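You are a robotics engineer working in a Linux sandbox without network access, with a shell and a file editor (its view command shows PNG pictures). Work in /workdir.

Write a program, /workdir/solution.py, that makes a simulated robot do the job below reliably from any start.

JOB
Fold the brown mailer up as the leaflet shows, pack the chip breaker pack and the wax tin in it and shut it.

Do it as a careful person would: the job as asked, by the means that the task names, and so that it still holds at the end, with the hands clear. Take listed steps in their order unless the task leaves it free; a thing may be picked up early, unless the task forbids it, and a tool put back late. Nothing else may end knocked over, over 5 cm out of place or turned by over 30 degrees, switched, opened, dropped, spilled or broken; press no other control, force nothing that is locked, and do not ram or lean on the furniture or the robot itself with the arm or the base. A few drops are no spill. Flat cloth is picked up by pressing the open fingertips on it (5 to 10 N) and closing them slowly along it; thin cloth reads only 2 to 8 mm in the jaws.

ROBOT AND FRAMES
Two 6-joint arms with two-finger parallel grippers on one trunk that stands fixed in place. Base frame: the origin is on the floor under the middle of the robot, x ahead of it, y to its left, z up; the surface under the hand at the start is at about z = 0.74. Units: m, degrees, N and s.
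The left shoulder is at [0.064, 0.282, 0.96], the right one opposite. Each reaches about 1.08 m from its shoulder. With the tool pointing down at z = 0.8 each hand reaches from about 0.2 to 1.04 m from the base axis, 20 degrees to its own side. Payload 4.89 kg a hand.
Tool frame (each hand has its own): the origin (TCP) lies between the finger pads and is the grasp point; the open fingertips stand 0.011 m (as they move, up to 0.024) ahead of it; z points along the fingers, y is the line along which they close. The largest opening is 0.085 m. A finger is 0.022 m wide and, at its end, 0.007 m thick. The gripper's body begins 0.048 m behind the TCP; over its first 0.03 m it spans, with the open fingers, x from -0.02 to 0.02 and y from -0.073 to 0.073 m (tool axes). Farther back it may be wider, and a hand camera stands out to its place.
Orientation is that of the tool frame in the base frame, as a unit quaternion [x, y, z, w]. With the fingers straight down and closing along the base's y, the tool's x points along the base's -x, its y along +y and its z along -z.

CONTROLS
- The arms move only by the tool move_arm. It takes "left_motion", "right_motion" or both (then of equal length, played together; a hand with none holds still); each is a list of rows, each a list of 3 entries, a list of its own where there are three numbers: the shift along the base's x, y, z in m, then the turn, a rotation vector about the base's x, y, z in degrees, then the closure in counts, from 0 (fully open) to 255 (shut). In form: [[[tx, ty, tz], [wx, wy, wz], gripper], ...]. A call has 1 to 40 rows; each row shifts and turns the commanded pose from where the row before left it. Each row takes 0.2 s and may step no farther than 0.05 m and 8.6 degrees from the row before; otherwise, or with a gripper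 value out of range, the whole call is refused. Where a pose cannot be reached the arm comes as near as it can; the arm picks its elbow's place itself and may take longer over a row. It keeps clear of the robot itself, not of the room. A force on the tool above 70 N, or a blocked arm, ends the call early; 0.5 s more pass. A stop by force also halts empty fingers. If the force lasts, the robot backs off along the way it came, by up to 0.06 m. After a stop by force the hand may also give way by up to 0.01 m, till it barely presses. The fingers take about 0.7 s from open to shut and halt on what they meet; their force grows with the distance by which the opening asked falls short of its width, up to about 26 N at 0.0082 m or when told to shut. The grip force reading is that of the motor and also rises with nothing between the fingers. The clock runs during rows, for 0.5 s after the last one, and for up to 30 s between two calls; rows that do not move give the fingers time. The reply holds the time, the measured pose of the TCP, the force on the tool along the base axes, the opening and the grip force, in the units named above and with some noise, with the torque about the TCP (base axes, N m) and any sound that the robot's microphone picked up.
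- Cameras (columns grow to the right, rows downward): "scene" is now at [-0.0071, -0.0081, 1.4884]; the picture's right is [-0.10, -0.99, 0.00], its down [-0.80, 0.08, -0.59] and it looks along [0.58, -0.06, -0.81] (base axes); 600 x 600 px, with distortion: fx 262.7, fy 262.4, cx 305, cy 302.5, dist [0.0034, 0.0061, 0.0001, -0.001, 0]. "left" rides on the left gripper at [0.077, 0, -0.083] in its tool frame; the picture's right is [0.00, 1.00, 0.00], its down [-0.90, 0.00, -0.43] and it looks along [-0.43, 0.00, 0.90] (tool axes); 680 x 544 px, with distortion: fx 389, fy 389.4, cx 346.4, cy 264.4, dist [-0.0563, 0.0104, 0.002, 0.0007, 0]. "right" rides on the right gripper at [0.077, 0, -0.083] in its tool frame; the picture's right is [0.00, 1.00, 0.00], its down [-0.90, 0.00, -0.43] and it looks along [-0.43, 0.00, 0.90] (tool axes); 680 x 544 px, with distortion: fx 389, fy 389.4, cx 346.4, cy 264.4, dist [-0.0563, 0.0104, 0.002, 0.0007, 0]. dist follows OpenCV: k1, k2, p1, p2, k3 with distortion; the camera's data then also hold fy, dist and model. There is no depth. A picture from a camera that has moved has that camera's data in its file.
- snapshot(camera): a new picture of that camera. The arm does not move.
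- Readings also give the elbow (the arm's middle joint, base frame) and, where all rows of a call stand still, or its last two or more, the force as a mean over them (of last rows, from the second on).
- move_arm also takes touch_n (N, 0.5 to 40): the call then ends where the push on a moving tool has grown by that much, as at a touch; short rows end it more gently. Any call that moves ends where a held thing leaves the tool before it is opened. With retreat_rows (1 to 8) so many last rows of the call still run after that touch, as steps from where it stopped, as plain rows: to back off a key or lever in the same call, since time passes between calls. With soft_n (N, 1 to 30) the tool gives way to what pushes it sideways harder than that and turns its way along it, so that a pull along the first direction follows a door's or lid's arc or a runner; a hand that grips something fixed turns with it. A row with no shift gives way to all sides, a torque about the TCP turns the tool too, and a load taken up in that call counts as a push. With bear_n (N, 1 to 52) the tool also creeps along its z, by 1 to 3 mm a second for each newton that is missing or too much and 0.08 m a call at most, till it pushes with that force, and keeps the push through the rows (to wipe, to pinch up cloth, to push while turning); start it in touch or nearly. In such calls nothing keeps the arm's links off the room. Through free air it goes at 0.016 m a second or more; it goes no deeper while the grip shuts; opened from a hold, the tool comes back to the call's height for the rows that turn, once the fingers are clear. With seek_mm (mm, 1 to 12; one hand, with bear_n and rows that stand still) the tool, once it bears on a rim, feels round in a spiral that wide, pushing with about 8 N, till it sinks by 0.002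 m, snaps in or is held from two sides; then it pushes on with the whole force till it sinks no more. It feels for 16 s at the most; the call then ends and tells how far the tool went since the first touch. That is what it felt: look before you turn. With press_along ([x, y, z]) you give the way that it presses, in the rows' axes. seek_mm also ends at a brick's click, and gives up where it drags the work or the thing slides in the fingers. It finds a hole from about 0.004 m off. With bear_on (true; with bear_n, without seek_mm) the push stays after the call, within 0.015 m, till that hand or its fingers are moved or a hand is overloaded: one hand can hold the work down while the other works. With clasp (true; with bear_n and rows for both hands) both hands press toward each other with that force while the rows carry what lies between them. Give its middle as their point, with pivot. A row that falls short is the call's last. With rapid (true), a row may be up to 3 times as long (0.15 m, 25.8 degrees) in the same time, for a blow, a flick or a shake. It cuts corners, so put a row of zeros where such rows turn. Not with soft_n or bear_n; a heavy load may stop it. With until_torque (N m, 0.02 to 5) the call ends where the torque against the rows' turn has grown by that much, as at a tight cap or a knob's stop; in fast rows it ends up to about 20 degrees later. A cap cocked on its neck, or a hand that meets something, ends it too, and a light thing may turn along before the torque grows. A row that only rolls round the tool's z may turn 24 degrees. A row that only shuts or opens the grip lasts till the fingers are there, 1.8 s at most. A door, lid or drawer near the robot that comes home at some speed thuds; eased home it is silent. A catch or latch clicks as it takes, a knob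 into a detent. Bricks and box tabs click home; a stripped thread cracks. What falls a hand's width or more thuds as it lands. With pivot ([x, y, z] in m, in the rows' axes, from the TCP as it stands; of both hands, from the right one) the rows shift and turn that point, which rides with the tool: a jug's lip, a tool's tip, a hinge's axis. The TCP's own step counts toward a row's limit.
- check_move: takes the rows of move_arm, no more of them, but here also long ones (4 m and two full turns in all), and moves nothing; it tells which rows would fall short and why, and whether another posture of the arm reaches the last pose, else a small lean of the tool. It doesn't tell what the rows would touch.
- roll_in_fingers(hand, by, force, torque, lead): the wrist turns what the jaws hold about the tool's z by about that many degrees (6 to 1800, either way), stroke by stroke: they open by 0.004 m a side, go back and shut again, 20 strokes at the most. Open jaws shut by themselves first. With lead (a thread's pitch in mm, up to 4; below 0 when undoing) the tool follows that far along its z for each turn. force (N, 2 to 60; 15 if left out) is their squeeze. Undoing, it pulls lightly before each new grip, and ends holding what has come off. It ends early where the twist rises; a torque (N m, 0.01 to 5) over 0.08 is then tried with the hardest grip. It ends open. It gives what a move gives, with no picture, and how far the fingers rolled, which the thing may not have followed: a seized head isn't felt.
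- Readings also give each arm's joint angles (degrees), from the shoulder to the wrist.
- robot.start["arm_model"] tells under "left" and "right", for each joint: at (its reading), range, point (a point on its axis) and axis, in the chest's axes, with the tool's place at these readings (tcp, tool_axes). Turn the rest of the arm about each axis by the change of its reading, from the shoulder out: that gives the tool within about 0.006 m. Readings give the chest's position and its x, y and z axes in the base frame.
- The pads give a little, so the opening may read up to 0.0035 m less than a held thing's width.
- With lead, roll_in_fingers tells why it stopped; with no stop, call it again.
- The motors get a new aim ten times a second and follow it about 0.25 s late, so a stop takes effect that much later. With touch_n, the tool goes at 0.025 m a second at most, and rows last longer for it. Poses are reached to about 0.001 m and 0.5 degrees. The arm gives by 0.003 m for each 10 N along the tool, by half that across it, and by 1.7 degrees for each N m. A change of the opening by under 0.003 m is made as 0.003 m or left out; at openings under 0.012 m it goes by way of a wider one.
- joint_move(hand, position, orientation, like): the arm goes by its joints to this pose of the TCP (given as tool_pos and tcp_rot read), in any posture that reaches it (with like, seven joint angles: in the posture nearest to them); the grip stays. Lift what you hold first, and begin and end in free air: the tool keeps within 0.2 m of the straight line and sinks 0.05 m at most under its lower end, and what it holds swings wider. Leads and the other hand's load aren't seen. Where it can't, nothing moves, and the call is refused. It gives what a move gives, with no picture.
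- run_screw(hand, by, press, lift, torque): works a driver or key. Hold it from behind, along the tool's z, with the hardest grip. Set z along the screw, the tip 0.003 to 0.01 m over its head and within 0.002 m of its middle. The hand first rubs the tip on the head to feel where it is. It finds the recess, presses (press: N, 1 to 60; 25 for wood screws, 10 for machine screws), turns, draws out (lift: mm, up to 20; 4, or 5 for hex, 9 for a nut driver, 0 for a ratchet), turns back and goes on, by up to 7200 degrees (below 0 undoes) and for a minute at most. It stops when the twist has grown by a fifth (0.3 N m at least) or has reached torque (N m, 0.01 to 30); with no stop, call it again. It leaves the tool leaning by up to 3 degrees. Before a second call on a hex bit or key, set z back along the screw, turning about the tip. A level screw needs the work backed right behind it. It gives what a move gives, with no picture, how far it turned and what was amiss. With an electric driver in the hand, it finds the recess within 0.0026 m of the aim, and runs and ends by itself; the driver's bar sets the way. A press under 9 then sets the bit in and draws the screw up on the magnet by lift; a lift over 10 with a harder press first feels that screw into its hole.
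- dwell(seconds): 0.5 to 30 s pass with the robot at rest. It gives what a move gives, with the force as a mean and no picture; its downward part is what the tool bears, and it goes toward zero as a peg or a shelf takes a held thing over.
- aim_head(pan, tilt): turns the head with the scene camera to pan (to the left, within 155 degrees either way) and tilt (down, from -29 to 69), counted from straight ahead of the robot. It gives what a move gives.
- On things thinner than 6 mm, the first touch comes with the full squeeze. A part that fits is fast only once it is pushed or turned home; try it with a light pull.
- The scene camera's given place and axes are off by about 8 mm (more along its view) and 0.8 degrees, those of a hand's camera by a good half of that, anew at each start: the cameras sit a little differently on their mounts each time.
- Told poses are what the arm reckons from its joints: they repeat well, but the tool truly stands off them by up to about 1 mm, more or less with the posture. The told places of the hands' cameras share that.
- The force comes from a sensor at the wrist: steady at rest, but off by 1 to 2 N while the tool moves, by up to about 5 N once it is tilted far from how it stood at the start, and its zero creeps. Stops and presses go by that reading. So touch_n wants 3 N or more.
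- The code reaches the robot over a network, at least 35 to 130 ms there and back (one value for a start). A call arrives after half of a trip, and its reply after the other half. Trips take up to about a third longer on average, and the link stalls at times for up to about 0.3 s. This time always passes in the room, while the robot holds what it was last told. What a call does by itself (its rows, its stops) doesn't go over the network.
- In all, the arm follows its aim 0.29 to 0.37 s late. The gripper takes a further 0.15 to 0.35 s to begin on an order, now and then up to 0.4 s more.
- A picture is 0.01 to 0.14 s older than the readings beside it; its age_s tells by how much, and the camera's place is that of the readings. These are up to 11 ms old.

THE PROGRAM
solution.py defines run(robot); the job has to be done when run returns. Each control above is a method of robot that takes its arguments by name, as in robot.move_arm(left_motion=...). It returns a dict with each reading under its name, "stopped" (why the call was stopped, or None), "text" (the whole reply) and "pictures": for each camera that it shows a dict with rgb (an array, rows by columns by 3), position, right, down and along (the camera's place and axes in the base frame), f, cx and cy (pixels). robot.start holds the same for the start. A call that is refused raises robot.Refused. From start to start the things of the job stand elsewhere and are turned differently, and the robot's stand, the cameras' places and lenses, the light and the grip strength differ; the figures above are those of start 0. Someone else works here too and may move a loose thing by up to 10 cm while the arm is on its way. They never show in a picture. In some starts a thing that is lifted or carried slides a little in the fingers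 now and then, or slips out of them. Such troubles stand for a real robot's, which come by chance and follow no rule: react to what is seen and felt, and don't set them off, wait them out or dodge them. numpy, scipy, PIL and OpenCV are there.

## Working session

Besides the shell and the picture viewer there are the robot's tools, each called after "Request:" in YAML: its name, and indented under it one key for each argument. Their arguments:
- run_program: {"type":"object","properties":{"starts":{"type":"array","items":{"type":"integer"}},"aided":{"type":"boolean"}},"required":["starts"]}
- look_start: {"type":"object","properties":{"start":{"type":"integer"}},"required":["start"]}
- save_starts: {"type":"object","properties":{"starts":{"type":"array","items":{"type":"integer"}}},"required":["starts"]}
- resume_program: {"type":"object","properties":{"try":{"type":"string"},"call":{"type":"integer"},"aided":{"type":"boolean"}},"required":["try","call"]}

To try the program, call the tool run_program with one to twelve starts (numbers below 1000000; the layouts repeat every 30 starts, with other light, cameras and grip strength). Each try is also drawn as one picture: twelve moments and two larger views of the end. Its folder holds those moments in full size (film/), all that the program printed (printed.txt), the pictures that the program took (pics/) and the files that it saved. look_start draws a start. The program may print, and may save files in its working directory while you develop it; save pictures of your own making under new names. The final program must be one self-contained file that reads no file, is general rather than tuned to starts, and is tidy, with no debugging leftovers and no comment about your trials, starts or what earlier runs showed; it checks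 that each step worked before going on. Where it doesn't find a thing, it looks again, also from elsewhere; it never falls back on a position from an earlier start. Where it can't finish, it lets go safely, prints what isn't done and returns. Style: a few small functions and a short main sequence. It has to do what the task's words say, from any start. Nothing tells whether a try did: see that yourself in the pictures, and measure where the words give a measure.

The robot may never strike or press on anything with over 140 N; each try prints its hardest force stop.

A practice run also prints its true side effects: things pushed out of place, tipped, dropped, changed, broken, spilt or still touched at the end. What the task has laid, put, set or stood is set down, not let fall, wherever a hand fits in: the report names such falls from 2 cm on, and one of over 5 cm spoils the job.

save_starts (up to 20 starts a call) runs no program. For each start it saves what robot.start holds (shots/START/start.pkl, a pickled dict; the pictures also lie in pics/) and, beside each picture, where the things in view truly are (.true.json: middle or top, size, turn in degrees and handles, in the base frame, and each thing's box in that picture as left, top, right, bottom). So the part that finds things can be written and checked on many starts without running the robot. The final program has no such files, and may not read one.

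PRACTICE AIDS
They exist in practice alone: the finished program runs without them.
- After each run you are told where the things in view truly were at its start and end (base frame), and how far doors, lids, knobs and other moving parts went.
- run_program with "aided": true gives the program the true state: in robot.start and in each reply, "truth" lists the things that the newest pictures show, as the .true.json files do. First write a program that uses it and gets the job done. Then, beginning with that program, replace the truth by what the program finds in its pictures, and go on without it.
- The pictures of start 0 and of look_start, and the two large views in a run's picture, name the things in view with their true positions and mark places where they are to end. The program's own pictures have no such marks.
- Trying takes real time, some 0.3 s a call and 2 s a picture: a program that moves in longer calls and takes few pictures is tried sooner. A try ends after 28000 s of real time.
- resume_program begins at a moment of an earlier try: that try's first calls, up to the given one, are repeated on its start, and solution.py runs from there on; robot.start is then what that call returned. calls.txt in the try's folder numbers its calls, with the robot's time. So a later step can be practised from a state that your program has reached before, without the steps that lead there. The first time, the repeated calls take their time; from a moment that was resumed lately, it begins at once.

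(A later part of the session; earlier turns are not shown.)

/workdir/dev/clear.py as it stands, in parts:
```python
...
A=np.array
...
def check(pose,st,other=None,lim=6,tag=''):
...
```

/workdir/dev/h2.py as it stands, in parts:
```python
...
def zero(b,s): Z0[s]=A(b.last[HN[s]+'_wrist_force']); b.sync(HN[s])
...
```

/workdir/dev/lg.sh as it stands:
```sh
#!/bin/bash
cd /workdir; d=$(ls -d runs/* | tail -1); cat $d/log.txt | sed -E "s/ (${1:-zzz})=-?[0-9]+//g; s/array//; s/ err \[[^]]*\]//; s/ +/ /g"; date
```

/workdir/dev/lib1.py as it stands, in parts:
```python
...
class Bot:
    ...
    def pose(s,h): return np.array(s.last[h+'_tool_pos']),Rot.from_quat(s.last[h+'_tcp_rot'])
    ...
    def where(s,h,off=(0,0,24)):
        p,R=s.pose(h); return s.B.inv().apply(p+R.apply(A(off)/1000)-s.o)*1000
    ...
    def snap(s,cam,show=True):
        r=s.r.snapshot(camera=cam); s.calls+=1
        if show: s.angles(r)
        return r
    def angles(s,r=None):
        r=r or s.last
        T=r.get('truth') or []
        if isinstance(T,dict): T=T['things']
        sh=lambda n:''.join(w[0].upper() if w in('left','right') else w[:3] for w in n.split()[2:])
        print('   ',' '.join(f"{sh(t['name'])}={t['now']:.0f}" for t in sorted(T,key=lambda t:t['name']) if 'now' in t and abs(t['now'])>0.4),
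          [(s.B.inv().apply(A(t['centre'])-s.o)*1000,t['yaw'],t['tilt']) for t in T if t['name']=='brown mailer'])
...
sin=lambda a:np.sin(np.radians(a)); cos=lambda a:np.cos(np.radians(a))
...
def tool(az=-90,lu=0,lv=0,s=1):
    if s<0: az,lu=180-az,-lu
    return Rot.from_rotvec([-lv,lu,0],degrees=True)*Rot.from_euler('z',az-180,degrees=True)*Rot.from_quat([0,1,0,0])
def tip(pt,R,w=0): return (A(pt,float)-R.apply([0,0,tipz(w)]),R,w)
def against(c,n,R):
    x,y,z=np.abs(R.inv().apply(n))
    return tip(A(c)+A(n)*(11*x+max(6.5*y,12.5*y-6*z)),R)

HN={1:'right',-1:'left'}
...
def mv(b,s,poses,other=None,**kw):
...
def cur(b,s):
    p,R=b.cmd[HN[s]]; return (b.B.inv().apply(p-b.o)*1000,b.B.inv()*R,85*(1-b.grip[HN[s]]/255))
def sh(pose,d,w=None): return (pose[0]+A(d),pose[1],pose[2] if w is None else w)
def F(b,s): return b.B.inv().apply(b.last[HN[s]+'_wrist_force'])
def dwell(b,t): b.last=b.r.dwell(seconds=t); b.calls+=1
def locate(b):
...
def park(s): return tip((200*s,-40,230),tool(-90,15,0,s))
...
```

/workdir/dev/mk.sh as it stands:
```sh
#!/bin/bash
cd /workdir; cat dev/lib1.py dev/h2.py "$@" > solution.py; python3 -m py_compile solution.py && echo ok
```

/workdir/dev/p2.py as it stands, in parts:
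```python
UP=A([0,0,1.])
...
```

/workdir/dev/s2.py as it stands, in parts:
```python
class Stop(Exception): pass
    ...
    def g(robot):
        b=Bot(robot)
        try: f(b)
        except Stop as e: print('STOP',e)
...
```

```bash
cd /workdir
cat >> dev/p2.py <<'E'
def hold_tin(s): return tip((0,-5,36),tool(0,25,-8,s))
def hold_top(s): return tip((97*s,-5,63),tool(-90,35,0,s))
def wing_pose(s,a):
    d=A([s*cos(a),-sin(a),0]); n=A([s*sin(a),cos(a),0])
    R=tool(-90,np.interp(a,[0,90,160],[30,22,10]),np.interp(a,[0,90,160],[12,-12,-25]),s)
    return against(A([87*s,54-np.interp(a,[0,20,150],[0,7,-7]),105])+40*d+1.5*n,n,R)
def tuck_point(lid,tuck,r):
    d=lambda a:A([0,-cos(a),sin(a)])
    return A([0,54,60.5])+104.6*d(lid)+r*d(lid-tuck)+1.5*d(lid-tuck+90)
def tuck_edge(t): return tip(tuck_point(88,t,52.4)-UP*np.interp(t,[0,40,85],[2.5,3,1]),tool(-90))
def tuck_face(lid,t):
    R=tool(-90,0,-np.interp(t-lid,[45,83],[0,15])); return tip(tuck_point(lid,t,41)+R.apply([11,0,0]),R)
E
cat > dev/t3.py <<'E'
import sys; sys.path.insert(0,'dev')
from clear import *; from poses import *
exec(open('dev/p2.py').read())
st=dict(front=90,back=90,**{k+n:90 for k in('fe','be','out','top','in') for n in 'RL'})
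H=hold_tin(-1); check(H,st,tag='H'); check(H,dict(st,wingL=95),tag='H')
for a in (-15,0,20,45,70,90,120,145,165): check(wing_pose(1,a),dict(st,wingR=a,lid=np.interp(a,[0,20,150],[0,9,-9])),H,tag=f'w{a}')
st.update(wingR=92,wingL=92); H=hold_top(-1)
for t in (0,30,60,85): check(tuck_edge(t),dict(st,lid=2,tuck=t),H,tag=f'e{t}')
for l,t in ((88,90),(75,95),(60,100),(45,106),(32,113),(26,112),(21,108)): p=tuck_face(l,t); check(p,dict(st,lid=90-l,tuck=t),H,tag=f'f{l} {tuck_point(l,t,52.4).round(1)} {tuck_point(l,t,41).round(1)}'); check(H,dict(st,lid=90-l,tuck=t),tag='  H')
E
python3 dev/t3.py; tail -2 runs/034_start1/calls.txt
```

```text
H 
H body/wingL:1
w-15 pad+/wingR:3 back+/wingR:5 knuckle+/wingR:5 link+/wingR:3 pad-/wingR:2 back-/wingR:1
w0 pad+/wingR:0 back+/wingR:2 knuckle+/wingR:6 link+/wingR:4 pad-/wingR:0 back-/wingR:1
w20 pad+/wingR:1 back+/wingR:2 pad-/wingR:3
w45 pad+/wingR:2 back+/wingR:1
w70 pad+/wingR:3 back+/wingR:0
w90 pad+/wingR:3 back+/wingR:0
w120 pad+/wingR:3 back+/wingR:1
w145 pad+/wingR:1 back+/wingR:1 pad-/wingR:4
w165 pad+/wingR:1 back+/wingR:3 knuckle+/HAND:12 pad-/wingR:2
e0 pad+/tuck:-1 back+/tuck:2 pad-/tuck:-1 back-/tuck:2
e30 pad+/tuck:-1 back+/tuck:2 pad-/tuck:-1 back-/tuck:2
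e60 pad+/tuck:-1 back+/tuck:4 pad-/tuck:-1 back-/tuck:4
e85 pad+/tuck:-1 back+/tuck:5 pad-/tuck:-1 back-/tuck:5
f88 [  0.   -2.1 164.7] [  0.    9.3 165.1] pad+/tuck:0 pad-/tuck:0
  H pad+/outL:-0 pad+/topL:-0 pad+/inL:4 pad-/outL:1 pad-/topL:1 pad-/inL:4
f75 [  0.  -22.8 145. ] [  0.  -12.1 148.9] pad+/tuck:0 back+/tuck:6 pad-/tuck:0 back-/tuck:6
  H pad+/outL:-0 pad+/topL:-0 pad+/inL:4 pad-/outL:1 pad-/topL:1 pad-/inL:4 back-/wingL:5
f60 [  0.  -39.4 118.6] [  0.  -30.7 125.9] pad+/tuck:0 back+/tuck:5 pad-/tuck:0 back-/tuck:5
  H pad+/outL:-0 pad+/topL:-0 pad+/inL:4 pad-/wingL:5 pad-/outL:1 pad-/topL:1 pad-/inL:4 back-/wingL:3
f45 [  0.  -46.7  89.4] [  0.  -41.2  99.3] pad+/tuck:0 back+/tuck:4 pad-/tuck:0 back-/tuck:4
  H pad+/outL:-0 pad+/topL:-0 pad+/inL:4 pad-/wingL:4 pad-/outL:1 pad-/topL:1 pad-/inL:4 back-/wingL:3
f32 [  0.  -44.4  64.4] [  0.  -42.6  75.7] pad+/tuck:0 back+/tuck:2 pad-/tuck:0 back-/tuck:2
  H pad+/outL:-0 pad+/topL:-0 pad+/inL:4 pad-/wingL:4 pad-/outL:1 pad-/topL:1 pad-/inL:4 back-/wingL:2
f26 [  0.  -45.2  54.2] [  0.  -44.4  65.6] pad+/front:1 pad+/tuck:0 back+/tuck:2 link+/lid:5 link+/tuck:4 pad-/front:1 pad-/tuck:0 back-/tuck:2 link-/lid:5 link-/tuck:4
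  H pad+/outL:-0 pad+/topL:-0 pad+/inL:4 pad-/wingL:4 pad-/outL:1 pad-/topL:1 pad-/inL:4 back-/lid:6 back-/wingL:2
f21 [  0.  -47.9  45.7] [  0.  -47.3  57.1] pad+/front:-1 pad+/tuck:0 back+/front:0 back+/tuck:2 link+/lid:4 link+/tuck:4 pad-/front:-1 pad-/tuck:0 back-/front:0 back-/tuck:2 link-/lid:4 link-/tuck:4
  H pad+/outL:-0 pad+/topL:-0 pad+/inL:4 pad-/wingL:4 pad-/outL:1 pad-/topL:1 pad-/inL:4 back-/lid:3 back-/wingL:2
207 506.4 s move_arm
208 506.5 s snapshot
```

```bash
cd /workdir; sed -i 's/tool(0,25,-8,s))/tool(0,25,-16,s))/' dev/p2.py
cat >> dev/s2.py <<'E'
def press2(b,s,pose,n=25):
    mv(b,s,sh(pose,(0,0,8))); zero(b,s); a=pose[1].apply([0,0,1]); g=0.15*(UP+a*a[2]); g/=g[2]
    d=8
    mv(b,s,[sh(pose,(0,0,0)),sh(pose,-g*n/4)],step=0.004)
    for i in range(4):
        f=F(b,s)[2]
        if f>n-3: break
        mv(b,s,sh(cur(b,s),-g*min(6,(n-f)/3.3)),step=0.004)
    print('   hold',F(b,s),b.where(HN[s]))
def wing(b,s):
    locate(b); H=hold_tin(-s)
    mv(b,-s,[sh(H,(-20*s,-50,130)),sh(H,(0,-8,50))],[sh(wing_pose(s,-20),(70*s,-40,80)),sh(wing_pose(s,-20),(60*s,10,10))]); press2(b,-s,H)
    mv(b,s,[sh(wing_pose(s,0),(10*s,22,0))]+[wing_pose(s,a) for a in range(0,46,9)],tag='w45')
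    mv(b,s,[wing_pose(s,a) for a in range(54,100,9)],tag='w99')
    mv(b,s,[wing_pose(s,a) for a in range(106,163,7)],tag='w162'); dwell(b,8)
    mv(b,s,[wing_pose(s,a) for a in range(150,80,-15)]+[sh(wing_pose(s,85),(20*s,0,0)),sh(wing_pose(s,85),(60*s,-20,60))],tag='off')
    mv(b,-s,[sh(H,(0,0,10)),sh(H,(0,-15,50)),sh(H,(-20*s,-70,130))]); mv(b,1,park(1),park(-1)); b.angles(b.snap('scene',False))
def shut(b):
    locate(b); H=hold_top(-1)
    mv(b,-1,[sh(H,(-30,0,60)),sh(H,(0,0,20))],[sh(tuck_edge(0),(120,-40,30)),sh(tuck_edge(0),(0,3,15))]); press2(b,-1,H,30)
    mv(b,1,sh(tuck_edge(0),(0,3,5))); zero(b,1); mv(b,1,sh(tuck_edge(0),(0,3,0)),step=0.003,tag='edge')
    for ts in ((5,10,15),(20,25,30),(35,40,45,50,55,60),(66,72,78,84)): mv(b,1,[tuck_edge(t) for t in ts],tag=f'e{ts[-1]}')
    for ks in (((88,90),(82,92),(75,95)),((68,98),(60,100)),((52,103),(45,106)),((38,110),(32,113)),((29,113),(26,112)),((24,110),(22,109))):
        mv(b,1,[tuck_face(*k) for k in ks],step=0.005,tag=f'f{ks[-1]}')
    p=cur(b,1); mv(b,1,[sh(p,(0,-6,0)),sh(p,(0,-14,2))],step=0.003,tag='let go'); mv(b,1,sh(p,(0,-30,80)),tag='up'); b.snap('right')
E
cat > dev/r.py <<'E'
@guarded
def run(b):
    b.calls=208; b.last=b.snap('scene',False); locate(b)
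    wing(b,-1); print('== wing R',b.calls); wing(b,1); print('== shut',b.calls); shut(b); b.snap('scene')
E
dev/mk.sh dev/p2.py dev/s2.py dev/r.py
```

```text
ok
```

Request:
resume_program:
  try: "runs/034_start1"
  call: 208
  aided: true

```text
start 1: the program ran to its end; ended at 595 s after 43 calls; force stops 0; side effects: mailer left side is still touched; mailer left roll is still touched; picture: runs/035_start1/film.png
truly, at the start (base frame, m): brown mailer middle [0.402, -0.019, 0.741], turned -88.0 degrees; chip breaker pack middle [0.592, 0.2, 0.748], turned -13.0 degrees; brown mailer inside top [0.406, -0.019, 0.743], turned -88.0 degrees; wax tin middle [0.635, -0.208, 0.748], turned 15.0 degrees; brown mailer left lid wing middle [0.564, 0.096, 0.741], turned to 0.0 degrees (shut 90.0, open 0.0); brown mailer left back ear middle [0.48, 0.103, 0.741], turned to 0.0 degrees (shut 90.0, open 0.0); brown mailer left wall top middle [0.396, 0.142, 0.741], turned to 0.0 degrees (shut 90.0, open 0.0); brown mailer left inner wall middle [0.395, 0.174, 0.741], turned to 0.0 degrees (shut 90.0, open 0.0); brown mailer left outer wall middle [0.397, 0.109, 0.741], turned to -0.0 degrees (shut 90.0, open 0.0); brown mailer lid middle [0.567, -0.013, 0.741], turned to -0.0 degrees (shut 90.0, open 0.0); brown mailer back wall middle [0.486, -0.016, 0.741], turned to -0.0 degrees (shut 90.0, open 0.0); mailer leaflet middle [0.806, -0.058, 0.873], turned -89.0 degrees; brown mailer tuck flap middle [0.645, -0.01, 0.741], turned to -0.0 degrees (shut 90.0, open 0.0); brown mailer right lid wing middle [0.572, -0.121, 0.741], turned to 0.0 degrees (shut 90.0, open 0.0); ball of twine middle [0.855, -0.36, 0.775], turned -90.0 degrees; brown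 mailer left front ear middle [0.315, 0.097, 0.741], turned to -0.0 degrees (shut 90.0, open 0.0)
truly, at the end (base frame, m): brown mailer middle [0.413, -0.021, 0.741], turned -87.0 degrees; chip breaker pack middle [0.413, -0.022, 0.751], turned -87.0 degrees; brown mailer inside top [0.417, -0.021, 0.743], turned -87.0 degrees; wax tin middle [0.409, -0.022, 0.767], turned 15.0 degrees; brown mailer left wall top middle [0.409, 0.073, 0.8], turned to 91.1 degrees (shut 90.0, open 0.0); brown mailer left lid wing middle [0.435, 0.065, 0.851], turned to 96.5 degrees (shut 90.0, open 0.0); brown mailer left outer wall middle [0.408, 0.077, 0.771], turned to 90.4 degrees (shut 90.0, open 0.0); brown mailer left inner wall middle [0.409, 0.07, 0.771], turned to 88.2 degrees (shut 90.0, open 0.0); brown mailer left front ear middle [0.378, 0.072, 0.77], turned to 90.9 degrees (shut 90.0, open 0.0); brown mailer left back ear middle [0.438, 0.075, 0.769], turned to 90.9 degrees (shut 90.0, open 0.0); brown mailer tuck flap middle [0.433, -0.02, 0.917], turned to 55.9 degrees (shut 90.0, open 0.0); brown mailer lid middle [0.461, -0.018, 0.853], turned to 4.6 degrees (shut 90.0, open 0.0); brown mailer front wall middle [0.359, -0.023, 0.771], turned to 90.0 degrees (shut 90.0, open 0.0); brown mailer back wall middle [0.467, -0.018, 0.771], turned to 91.0 degrees (shut 90.0, open 0.0); brown mailer right lid wing middle [0.444, -0.104, 0.851], turned to 97.1 degrees (shut 90.0, open 0.0); brown mailer right wall top middle [0.418, -0.116, 0.8], turned to 91.9 degrees (shut 90.0, open 0.0)
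truly, parts that move: brown mailer left lid wing turns from 90 (shut) to 0 (open) degrees: 0 at the start, 0 to 163.5 on the way, 96.5 at the end; brown mailer left back ear turns from 90 (shut) to 0 (open) degrees: 0 at the start, 0 to 90.9 on the way, 90.9 at the end; brown mailer left wall top turns from 90 (shut) to 0 (open) degrees: 0 at the start, 0 to 91.5 on the way, 91.1 at the end; brown mailer left inner wall turns from 90 (shut) to 0 (open) degrees: 0 at the start, 0 to 88.2 on the way, 88.2 at the end; brown mailer left outer wall turns from 90 (shut) to 0 (open) degrees: -0 at the start, -0 to 90.4 on the way, 90.4 at the end; brown mailer lid turns from 90 (shut) to 0 (open) degrees: -0 at the start, -6.9 to 22 on the way, 4.6 at the end; brown mailer back wall turns from 90 (shut) to 0 (open) degrees: -0 at the start, -0 to 91.3 on the way, 91 at the end; brown mailer tuck flap turns from 90 (shut) to 0 (open) degrees: -0 at the start, -0 to 102.8 on the way, 55.9 at the end
```

```bash
cd /workdir; dev/lg.sh '[LR](bac|fro|inn|out|wal)[a-z]+|frowal'
```

```text
frame [412. -20.] -87.1 3
frame [412. -20.] -87.1 3
 hold [ 6.1 -7.2 28.9] [ 0.5 -4.1 40.4]
#213 w45 l at [-126.5 32. 105.9] F [-0.6 0.8 1.5] op 0.0 
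 bacwal=91 Llidwin=36 lid=8 [(([0., 0., 1.]), -87.0, 0)]
#214 w99 l at [-92.4 13.5 106.2] F [-2.2 -0.6 1.1] op 0.0 
 bacwal=91 Llidwin=98 lid=5 [(([0., 0., 1.]), -87.0, 0)]
#215 w162 l at [-52.3 35.5 105.5] F [ 0.3 -1.6 0.5] op 0.0 
 bacwal=89 Llidwin=164 lid=-2 tucfla=1 [(([0., 0., 1.]), -87.0, 0)]
#217 off l at [-162.5 -6.1 165.2] F [ 0.5 -1.2 0. ] op 0.0 
 bacwal=89 lid=-2 [(([0., 0., 1.]), -87.0, 0)]
 Llidwin=96 Rlidwin=-1 tucfla=1 [(([0., 0., 1.]), -87.0, 0)]
== wing R 220
frame [412.3 -20. ] -87.3 3
 hold [-4.2 -5.2 27.1] [ 0.3 -4.5 41.1]
#224 w45 r at [126.7 31.4 105.6] F [ 0.6 2.4 -0.5] op 0.0 
 bacwal=91 Llidwin=96 lid=8 Rlidwin=36 [(([-0. , -0.3, 1. ]), -87.0, 0)]
#225 w99 r at [ 93.4 13. 105.6] F [2.4 1.1 0.6] op 0.0 
 bacwal=91 Llidwin=96 lid=5 Rlidwin=95 [(([-0. , -0.3, 1. ]), -87.0, 0)]
#226 w162 r at [ 52.9 36. 105. ] F [ 0.5 -0.9 0.3] op 0.0 
 bacwal=89 lid=-3 Rlidwin=163 tucfla=1 [(([0. , 0.7, 1. ]), -87.0, 0)]
#228 off r at [163.3 -5.5 164.4] F [ 0.2 0.2 -0.8] op 0.0 
 bacwal=89 Llidwin=96 lid=-1 [(([0. , 0.7, 1. ]), -87.0, 0)]
 Llidwin=96 Rlidwin=97 tucfla=1 [(([0. , 0.7, 1. ]), -87.0, 0)]
== shut 231
frame [412.7 -20. ] -87.3 3
 hold [-7.1 -4.8 28.5] [-95.2 -4.3 62.1]
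#237 edge r at [ 0.2 53.9 217.6] F [ 0.4 -0.9 4. ] op 0.0 
 bacwal=89 Llidwin=96 lid=-2 Rlidwin=97 tucfla=1 [(([0. , 0.3, 1. ]), -87.0, 0)]
#238 e15 r at [ 0.2 37. 217.2] F [-1.6 -0.7 9.1] op 0.0 
 bacwal=89 Llidwin=96 lid=4 Rlidwin=97 tucfla=1 [(([0. , 0.3, 1. ]), -87.0, 0)]
#239 e30 r at [ 0.2 25.5 215.7] F [ 0.1 -1.9 17.4] op 0.0 
 bacwal=89 Llidwin=96 lid=8 Rlidwin=97 tucfla=3 [(([0. , 0.3, 1. ]), -87.0, 0)]
#240 e60 r at [ 0.2 5.1 191.7] F [ 0.3 -2.3 5.3] op 0.0 
 bacwal=89 Llidwin=96 lid=-1 Rlidwin=97 tucfla=63 [(([0. , 0.3, 1. ]), -87.0, 0)]
#241 e84 r at [ 0.5 -1.7 171. ] F [ 1. -2.2 3.5] op 0.0 
 bacwal=89 Llidwin=96 lid=-1 Rlidwin=97 tucfla=87 [(([0. , 0.3, 1. ]), -87.0, 0)]
#242 f(75, 95) r at [ 0.7 -22. 150.6] F [ 0.7 -1.2 3.1] op 0.0 
 bacwal=90 Llidwin=96 lid=10 Rlidwin=97 tucfla=96 [(([0. , 0.3, 1. ]), -87.0, 0)]
#243 f(60, 100) r at [ 0.6 -40.6 128.1] F [ 0.8 -0.9 3. ] op 0.0 
 bacwal=91 Llidwin=96 lid=22 Rlidwin=97 tucfla=103 [(([0. , 0.3, 1. ]), -87.0, 0)]
#244 f(45, 106) r at [ 0.9 -51.5 98.3] F [ 0.6 -0.5 -0.1] op 0.0 
 bacwal=91 Llidwin=96 lid=5 Rlidwin=97 tucfla=56 [(([0. , 0.3, 1. ]), -87.0, 0)]
#245 f(32, 113) r at [ 0.2 -52.5 73.3] F [-0. -0.7 0.1] op 0.0 
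 Llidwin=96 lid=5 Rlidwin=97 tucfla=56 [(([1. , 0.3, 1. ]), -87.0, 0)]
#246 f(26, 112) r at [ 0.2 -54.7 63.2] F [ 0.2 -0.1 0.2] op 0.0 
 Llidwin=96 lid=5 tucfla=56 [(([1. , 0.3, 1. ]), -87.0, 0)]
#247 f(22, 109) r at [ -0.2 -56.6 56.4] F [ 0.2 -0.6 0.4] op 0.0 
 bacwal=91 Llidwin=96 lid=5 [(([1. , 0.3, 1. ]), -87.0, 0)]
#248 let go r at [ 0.5 -70.5 58.3] F [ 0.4 -0.4 -0.4] op 0.0 
 bacwal=91 Llidwin=96 lid=5 [(([1. , 0.3, 1. ]), -87.0, 0)]
#249 up r at [ 0.4 -87.2 136.9] F [ 0.1 -0.2 -0.5] op 0.0 
 bacwal=91 Llidwin=96 lid=5 Rlidwin=97 tucfla=56 [(([1. , 0.3, 1. ]), -87.0, 0)]
 bacwal=91 Llidwin=96 lid=5 Rlidwin=97 tucfla=56 [(([1. , 0.3, 1. ]), -87.0, 0)]
 bacwal=91 Llidwin=96 lid=5 Rlidwin=97 tucfla=56 [(([1. , 0.3, 1. ]), -87.0, 0)]
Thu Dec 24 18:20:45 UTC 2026
```

```bash
cd /workdir
cat >> dev/p2.py <<'E'
def tuck_edge(t): return tip(tuck_point(np.interp(t,[0,30],[93,89]),t,52.4)+(0,3,0)-UP*np.interp(t,[0,40,85],[3,3,1]),tool(-90))
def tuck_face(lid,t):
    R=tool(-90,0,-np.interp(t-lid,[45,83],[0,15])); return tip(tuck_point(lid,t,38)+R.apply([11,0,0]),R)
E
python3 - <<'E'
s=open('dev/s2.py').read()
s=s.replace("sh(tuck_edge(0),(0,3,15))","sh(tuck_edge(0),(0,0,15))").replace("sh(tuck_edge(0),(0,3,5))","sh(tuck_edge(0),(0,0,6))").replace("sh(tuck_edge(0),(0,3,0))","tuck_edge(0)")
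s=s.replace("((5,10,15),(20,25,30),(35,40,45,50,55,60),(66,72,78,84))","((5,10,15,20,25,30),(35,40,45,50,55,60,66,72,78,84))")
s=s.replace("((24,110),(22,109))):","((24,110),(21,108))):")
open('dev/s2.py','w').write(s)
E
cat > dev/r.py <<'E'
@guarded
def run(b):
    b.calls=231; shut(b); b.snap('scene')
E
dev/mk.sh dev/p2.py dev/s2.py dev/r.py
```

```text
ok
```

Request:
resume_program:
  try: "runs/035_start1"
  call: 231
  aided: true

```text
start 1: the program ran to its end; ended at 594 s after 18 calls; force stops 0; side effects: mailer left side is still touched; mailer left roll is still touched; picture: runs/036_start1/film.png
truly, at the start (base frame, m): brown mailer middle [0.402, -0.019, 0.741], turned -88.0 degrees; chip breaker pack middle [0.592, 0.2, 0.748], turned -13.0 degrees; brown mailer inside top [0.406, -0.019, 0.743], turned -88.0 degrees; wax tin middle [0.635, -0.208, 0.748], turned 15.0 degrees; brown mailer left lid wing middle [0.564, 0.096, 0.741], turned to 0.0 degrees (shut 90.0, open 0.0); brown mailer left back ear middle [0.48, 0.103, 0.741], turned to 0.0 degrees (shut 90.0, open 0.0); brown mailer left wall top middle [0.396, 0.142, 0.741], turned to 0.0 degrees (shut 90.0, open 0.0); brown mailer left inner wall middle [0.395, 0.174, 0.741], turned to 0.0 degrees (shut 90.0, open 0.0); brown mailer left outer wall middle [0.397, 0.109, 0.741], turned to -0.0 degrees (shut 90.0, open 0.0); brown mailer lid middle [0.567, -0.013, 0.741], turned to -0.0 degrees (shut 90.0, open 0.0); brown mailer back wall middle [0.486, -0.016, 0.741], turned to -0.0 degrees (shut 90.0, open 0.0); mailer leaflet middle [0.806, -0.058, 0.873], turned -89.0 degrees; brown mailer tuck flap middle [0.645, -0.01, 0.741], turned to -0.0 degrees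 (shut 90.0, open 0.0); brown mailer right lid wing middle [0.572, -0.121, 0.741], turned to 0.0 degrees (shut 90.0, open 0.0); ball of twine middle [0.855, -0.36, 0.775], turned -90.0 degrees; brown mailer left front ear middle [0.315, 0.097, 0.741], turned to -0.0 degrees (shut 90.0, open 0.0)
truly, at the end (base frame, m): brown mailer middle [0.413, -0.02, 0.741], turned -87.0 degrees; chip breaker pack middle [0.413, -0.021, 0.751], turned -87.0 degrees; brown mailer inside top [0.417, -0.02, 0.743], turned -87.0 degrees; wax tin middle [0.409, -0.021, 0.767], turned 15.0 degrees; brown mailer left wall top middle [0.409, 0.074, 0.8], turned to 91.1 degrees (shut 90.0, open 0.0); brown mailer left lid wing middle [0.435, 0.066, 0.851], turned to 96.5 degrees (shut 90.0, open 0.0); brown mailer left outer wall middle [0.409, 0.078, 0.771], turned to 90.4 degrees (shut 90.0, open 0.0); brown mailer left inner wall middle [0.409, 0.071, 0.771], turned to 88.2 degrees (shut 90.0, open 0.0); brown mailer left front ear middle [0.378, 0.073, 0.77], turned to 90.0 degrees (shut 90.0, open 0.0); brown mailer tuck flap middle [0.432, -0.019, 0.917], turned to 54.6 degrees (shut 90.0, open 0.0); brown mailer lid middle [0.46, -0.018, 0.853], turned to 5.2 degrees (shut 90.0, open 0.0); brown mailer front wall middle [0.359, -0.023, 0.771], turned to 90.0 degrees (shut 90.0, open 0.0); brown mailer back wall middle [0.467, -0.018, 0.771], turned to 91.0 degrees (shut 90.0, open 0.0); brown mailer right lid wing middle [0.443, -0.103, 0.851], turned to 97.1 degrees (shut 90.0, open 0.0); brown mailer right wall top middle [0.418, -0.115, 0.8], turned to 91.9 degrees (shut 90.0, open 0.0); brown mailer right inner wall middle [0.417, -0.111, 0.771], turned to 87.4 degrees (shut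 90.0, open 0.0)
truly, parts that move: brown mailer left lid wing turns from 90 (shut) to 0 (open) degrees: 0 at the start, 0 to 163.5 on the way, 96.5 at the end; brown mailer left back ear turns from 90 (shut) to 0 (open) degrees: 0 at the start, 0 to 90.1 on the way, 90.1 at the end; brown mailer left wall top turns from 90 (shut) to 0 (open) degrees: 0 at the start, 0 to 91.5 on the way, 91.1 at the end; brown mailer left inner wall turns from 90 (shut) to 0 (open) degrees: 0 at the start, 0 to 88.2 on the way, 88.2 at the end; brown mailer left outer wall turns from 90 (shut) to 0 (open) degrees: -0 at the start, -0 to 90.4 on the way, 90.4 at the end; brown mailer lid turns from 90 (shut) to 0 (open) degrees: -0 at the start, -2.9 to 22.5 on the way, 5.2 at the end; brown mailer back wall turns from 90 (shut) to 0 (open) degrees: -0 at the start, -0 to 91.3 on the way, 91 at the end; brown mailer tuck flap turns from 90 (shut) to 0 (open) degrees: -0 at the start, -0 to 102.7 on the way, 54.6 at the end
```

```bash
cd /workdir; dev/lg.sh '[LR](bac|fro|inn|out|wal)[a-z]+|frowal'
```

```text
frame [412.7 -20. ] -87.3 3
 hold [-4.6 -5.2 28.1] [-93.9 -4.7 62.1]
#237 edge r at [ 0.3 67.8 217.5] F [ 1.9 -0.8 8.2] op 0.0 
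 bacwal=89 Llidwin=96 lid=-2 Rlidwin=97 tucfla=1 [(([0. , 0.3, 1. ]), -87.0, 0)]
#238 e30 r at [ 0.2 30.3 214.5] F [ 3. -2.3 15.1] op 0.0 
 bacwal=90 Llidwin=96 lid=10 Rlidwin=97 tucfla=5 [(([0. , 0.3, 1. ]), -87.0, 0)]
#239 e84 r at [ 0.6 3.7 171.3] F [ 1.2 -2.1 3.4] op 0.0 
 bacwal=89 Llidwin=96 lid=3 Rlidwin=97 tucfla=82 [(([0. , 0.3, 1. ]), -87.0, 0)]
#240 f(75, 95) r at [ 0.5 -19.4 151.5] F [ 0.8 -0.8 3.2] op 0.0 
 bacwal=91 Llidwin=96 lid=14 Rlidwin=97 tucfla=93 [(([0. , 0.3, 1. ]), -87.0, 0)]
#241 f(60, 100) r at [ 0.2 -39. 129.2] F [ 0.8 -0.9 3.4] op 0.0 
 bacwal=91 Llidwin=99 lid=22 Rlidwin=97 tucfla=103 [(([0. , 0.3, 1. ]), -87.0, 0)]
#242 f(45, 106) r at [ 0.2 -50.7 100.6] F [ 0.2 -0.9 -0.1] op 0.0 
 bacwal=91 Llidwin=96 lid=5 Rlidwin=97 tucfla=55 [(([0. , 0.3, 1. ]), -87.0, 0)]
#243 f(32, 113) r at [ 0.5 -53.1 75.8] F [ 0.5 -0.2 0.1] op 0.0 
 bacwal=91 Llidwin=96 lid=5 Rlidwin=97 tucfla=55 [(([0. , 0.3, 1. ]), -87.0, 0)]
#244 f(26, 112) r at [ 0.5 -54.6 65.2] F [ 0.4 -0.3 0.1] op 0.0 
 bacwal=91 Llidwin=96 lid=5 Rlidwin=97 tucfla=55 [(([0. , 0.3, 1. ]), -87.0, 0)]
#245 f(21, 108) r at [ 0.4 -57.4 56.5] F [ 0.5 -0.4 -0.1] op 0.0 
 bacwal=91 Llidwin=96 lid=5 Rlidwin=97 [(([0. , 0.3, 1. ]), -87.0, 0)]
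#246 let go r at [ 0.2 -71.2 58.8] F [ 0.2 -0.6 -0.5] op 0.0 
 bacwal=91 Llidwin=96 lid=5 tucfla=55 [(([0. , 0.3, 1. ]), -87.0, 0)]
#247 up r at [ 0.4 -87.5 137.2] F [ 0.6 -0.3 -1.2] op 0.0 
 bacwal=91 Llidwin=96 lid=5 Rlidwin=97 tucfla=55 [(([0. , 0.3, 1. ]), -87.0, 0)]
 bacwal=91 Llidwin=96 lid=5 Rlidwin=97 tucfla=55 [(([0. , 0.3, 1. ]), -87.0, 0)]
 bacwal=91 Llidwin=96 lid=5 Rlidwin=97 tucfla=55 [(([0. , 0.3, 1. ]), -87.0, 0)]
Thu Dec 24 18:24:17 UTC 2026
```

```bash
cd /workdir && ls && ls dev runs | head -100
```

```text
__pycache__
dev
pics
runs
shots
solution.py
start0
v
dev:
clear.py
e1.py
h2.py
lg.sh
lib0.py
lib1.py
mk.sh
mont.py
p2.py
poses.py
r.py
rect.py
s2.py
steps.py
summ.py
t1.py
t2.py
t3.py

runs:
003_start1
004_start1
005_start1
006_start1
007_start1
008_start1
009_start1
010_start1
011_start1
012_start1
013_start1
014_start1
015_start1
016_start1
017_start1
018_start1
019_start1
020_start1
021_start1
022_start1
023_start1
024_start1
025_start1
026_start1
027_start1
028_start1
029_start1
030_start1
031_start1
032_start1
033_start1
034_start1
035_start1
036_start1
```

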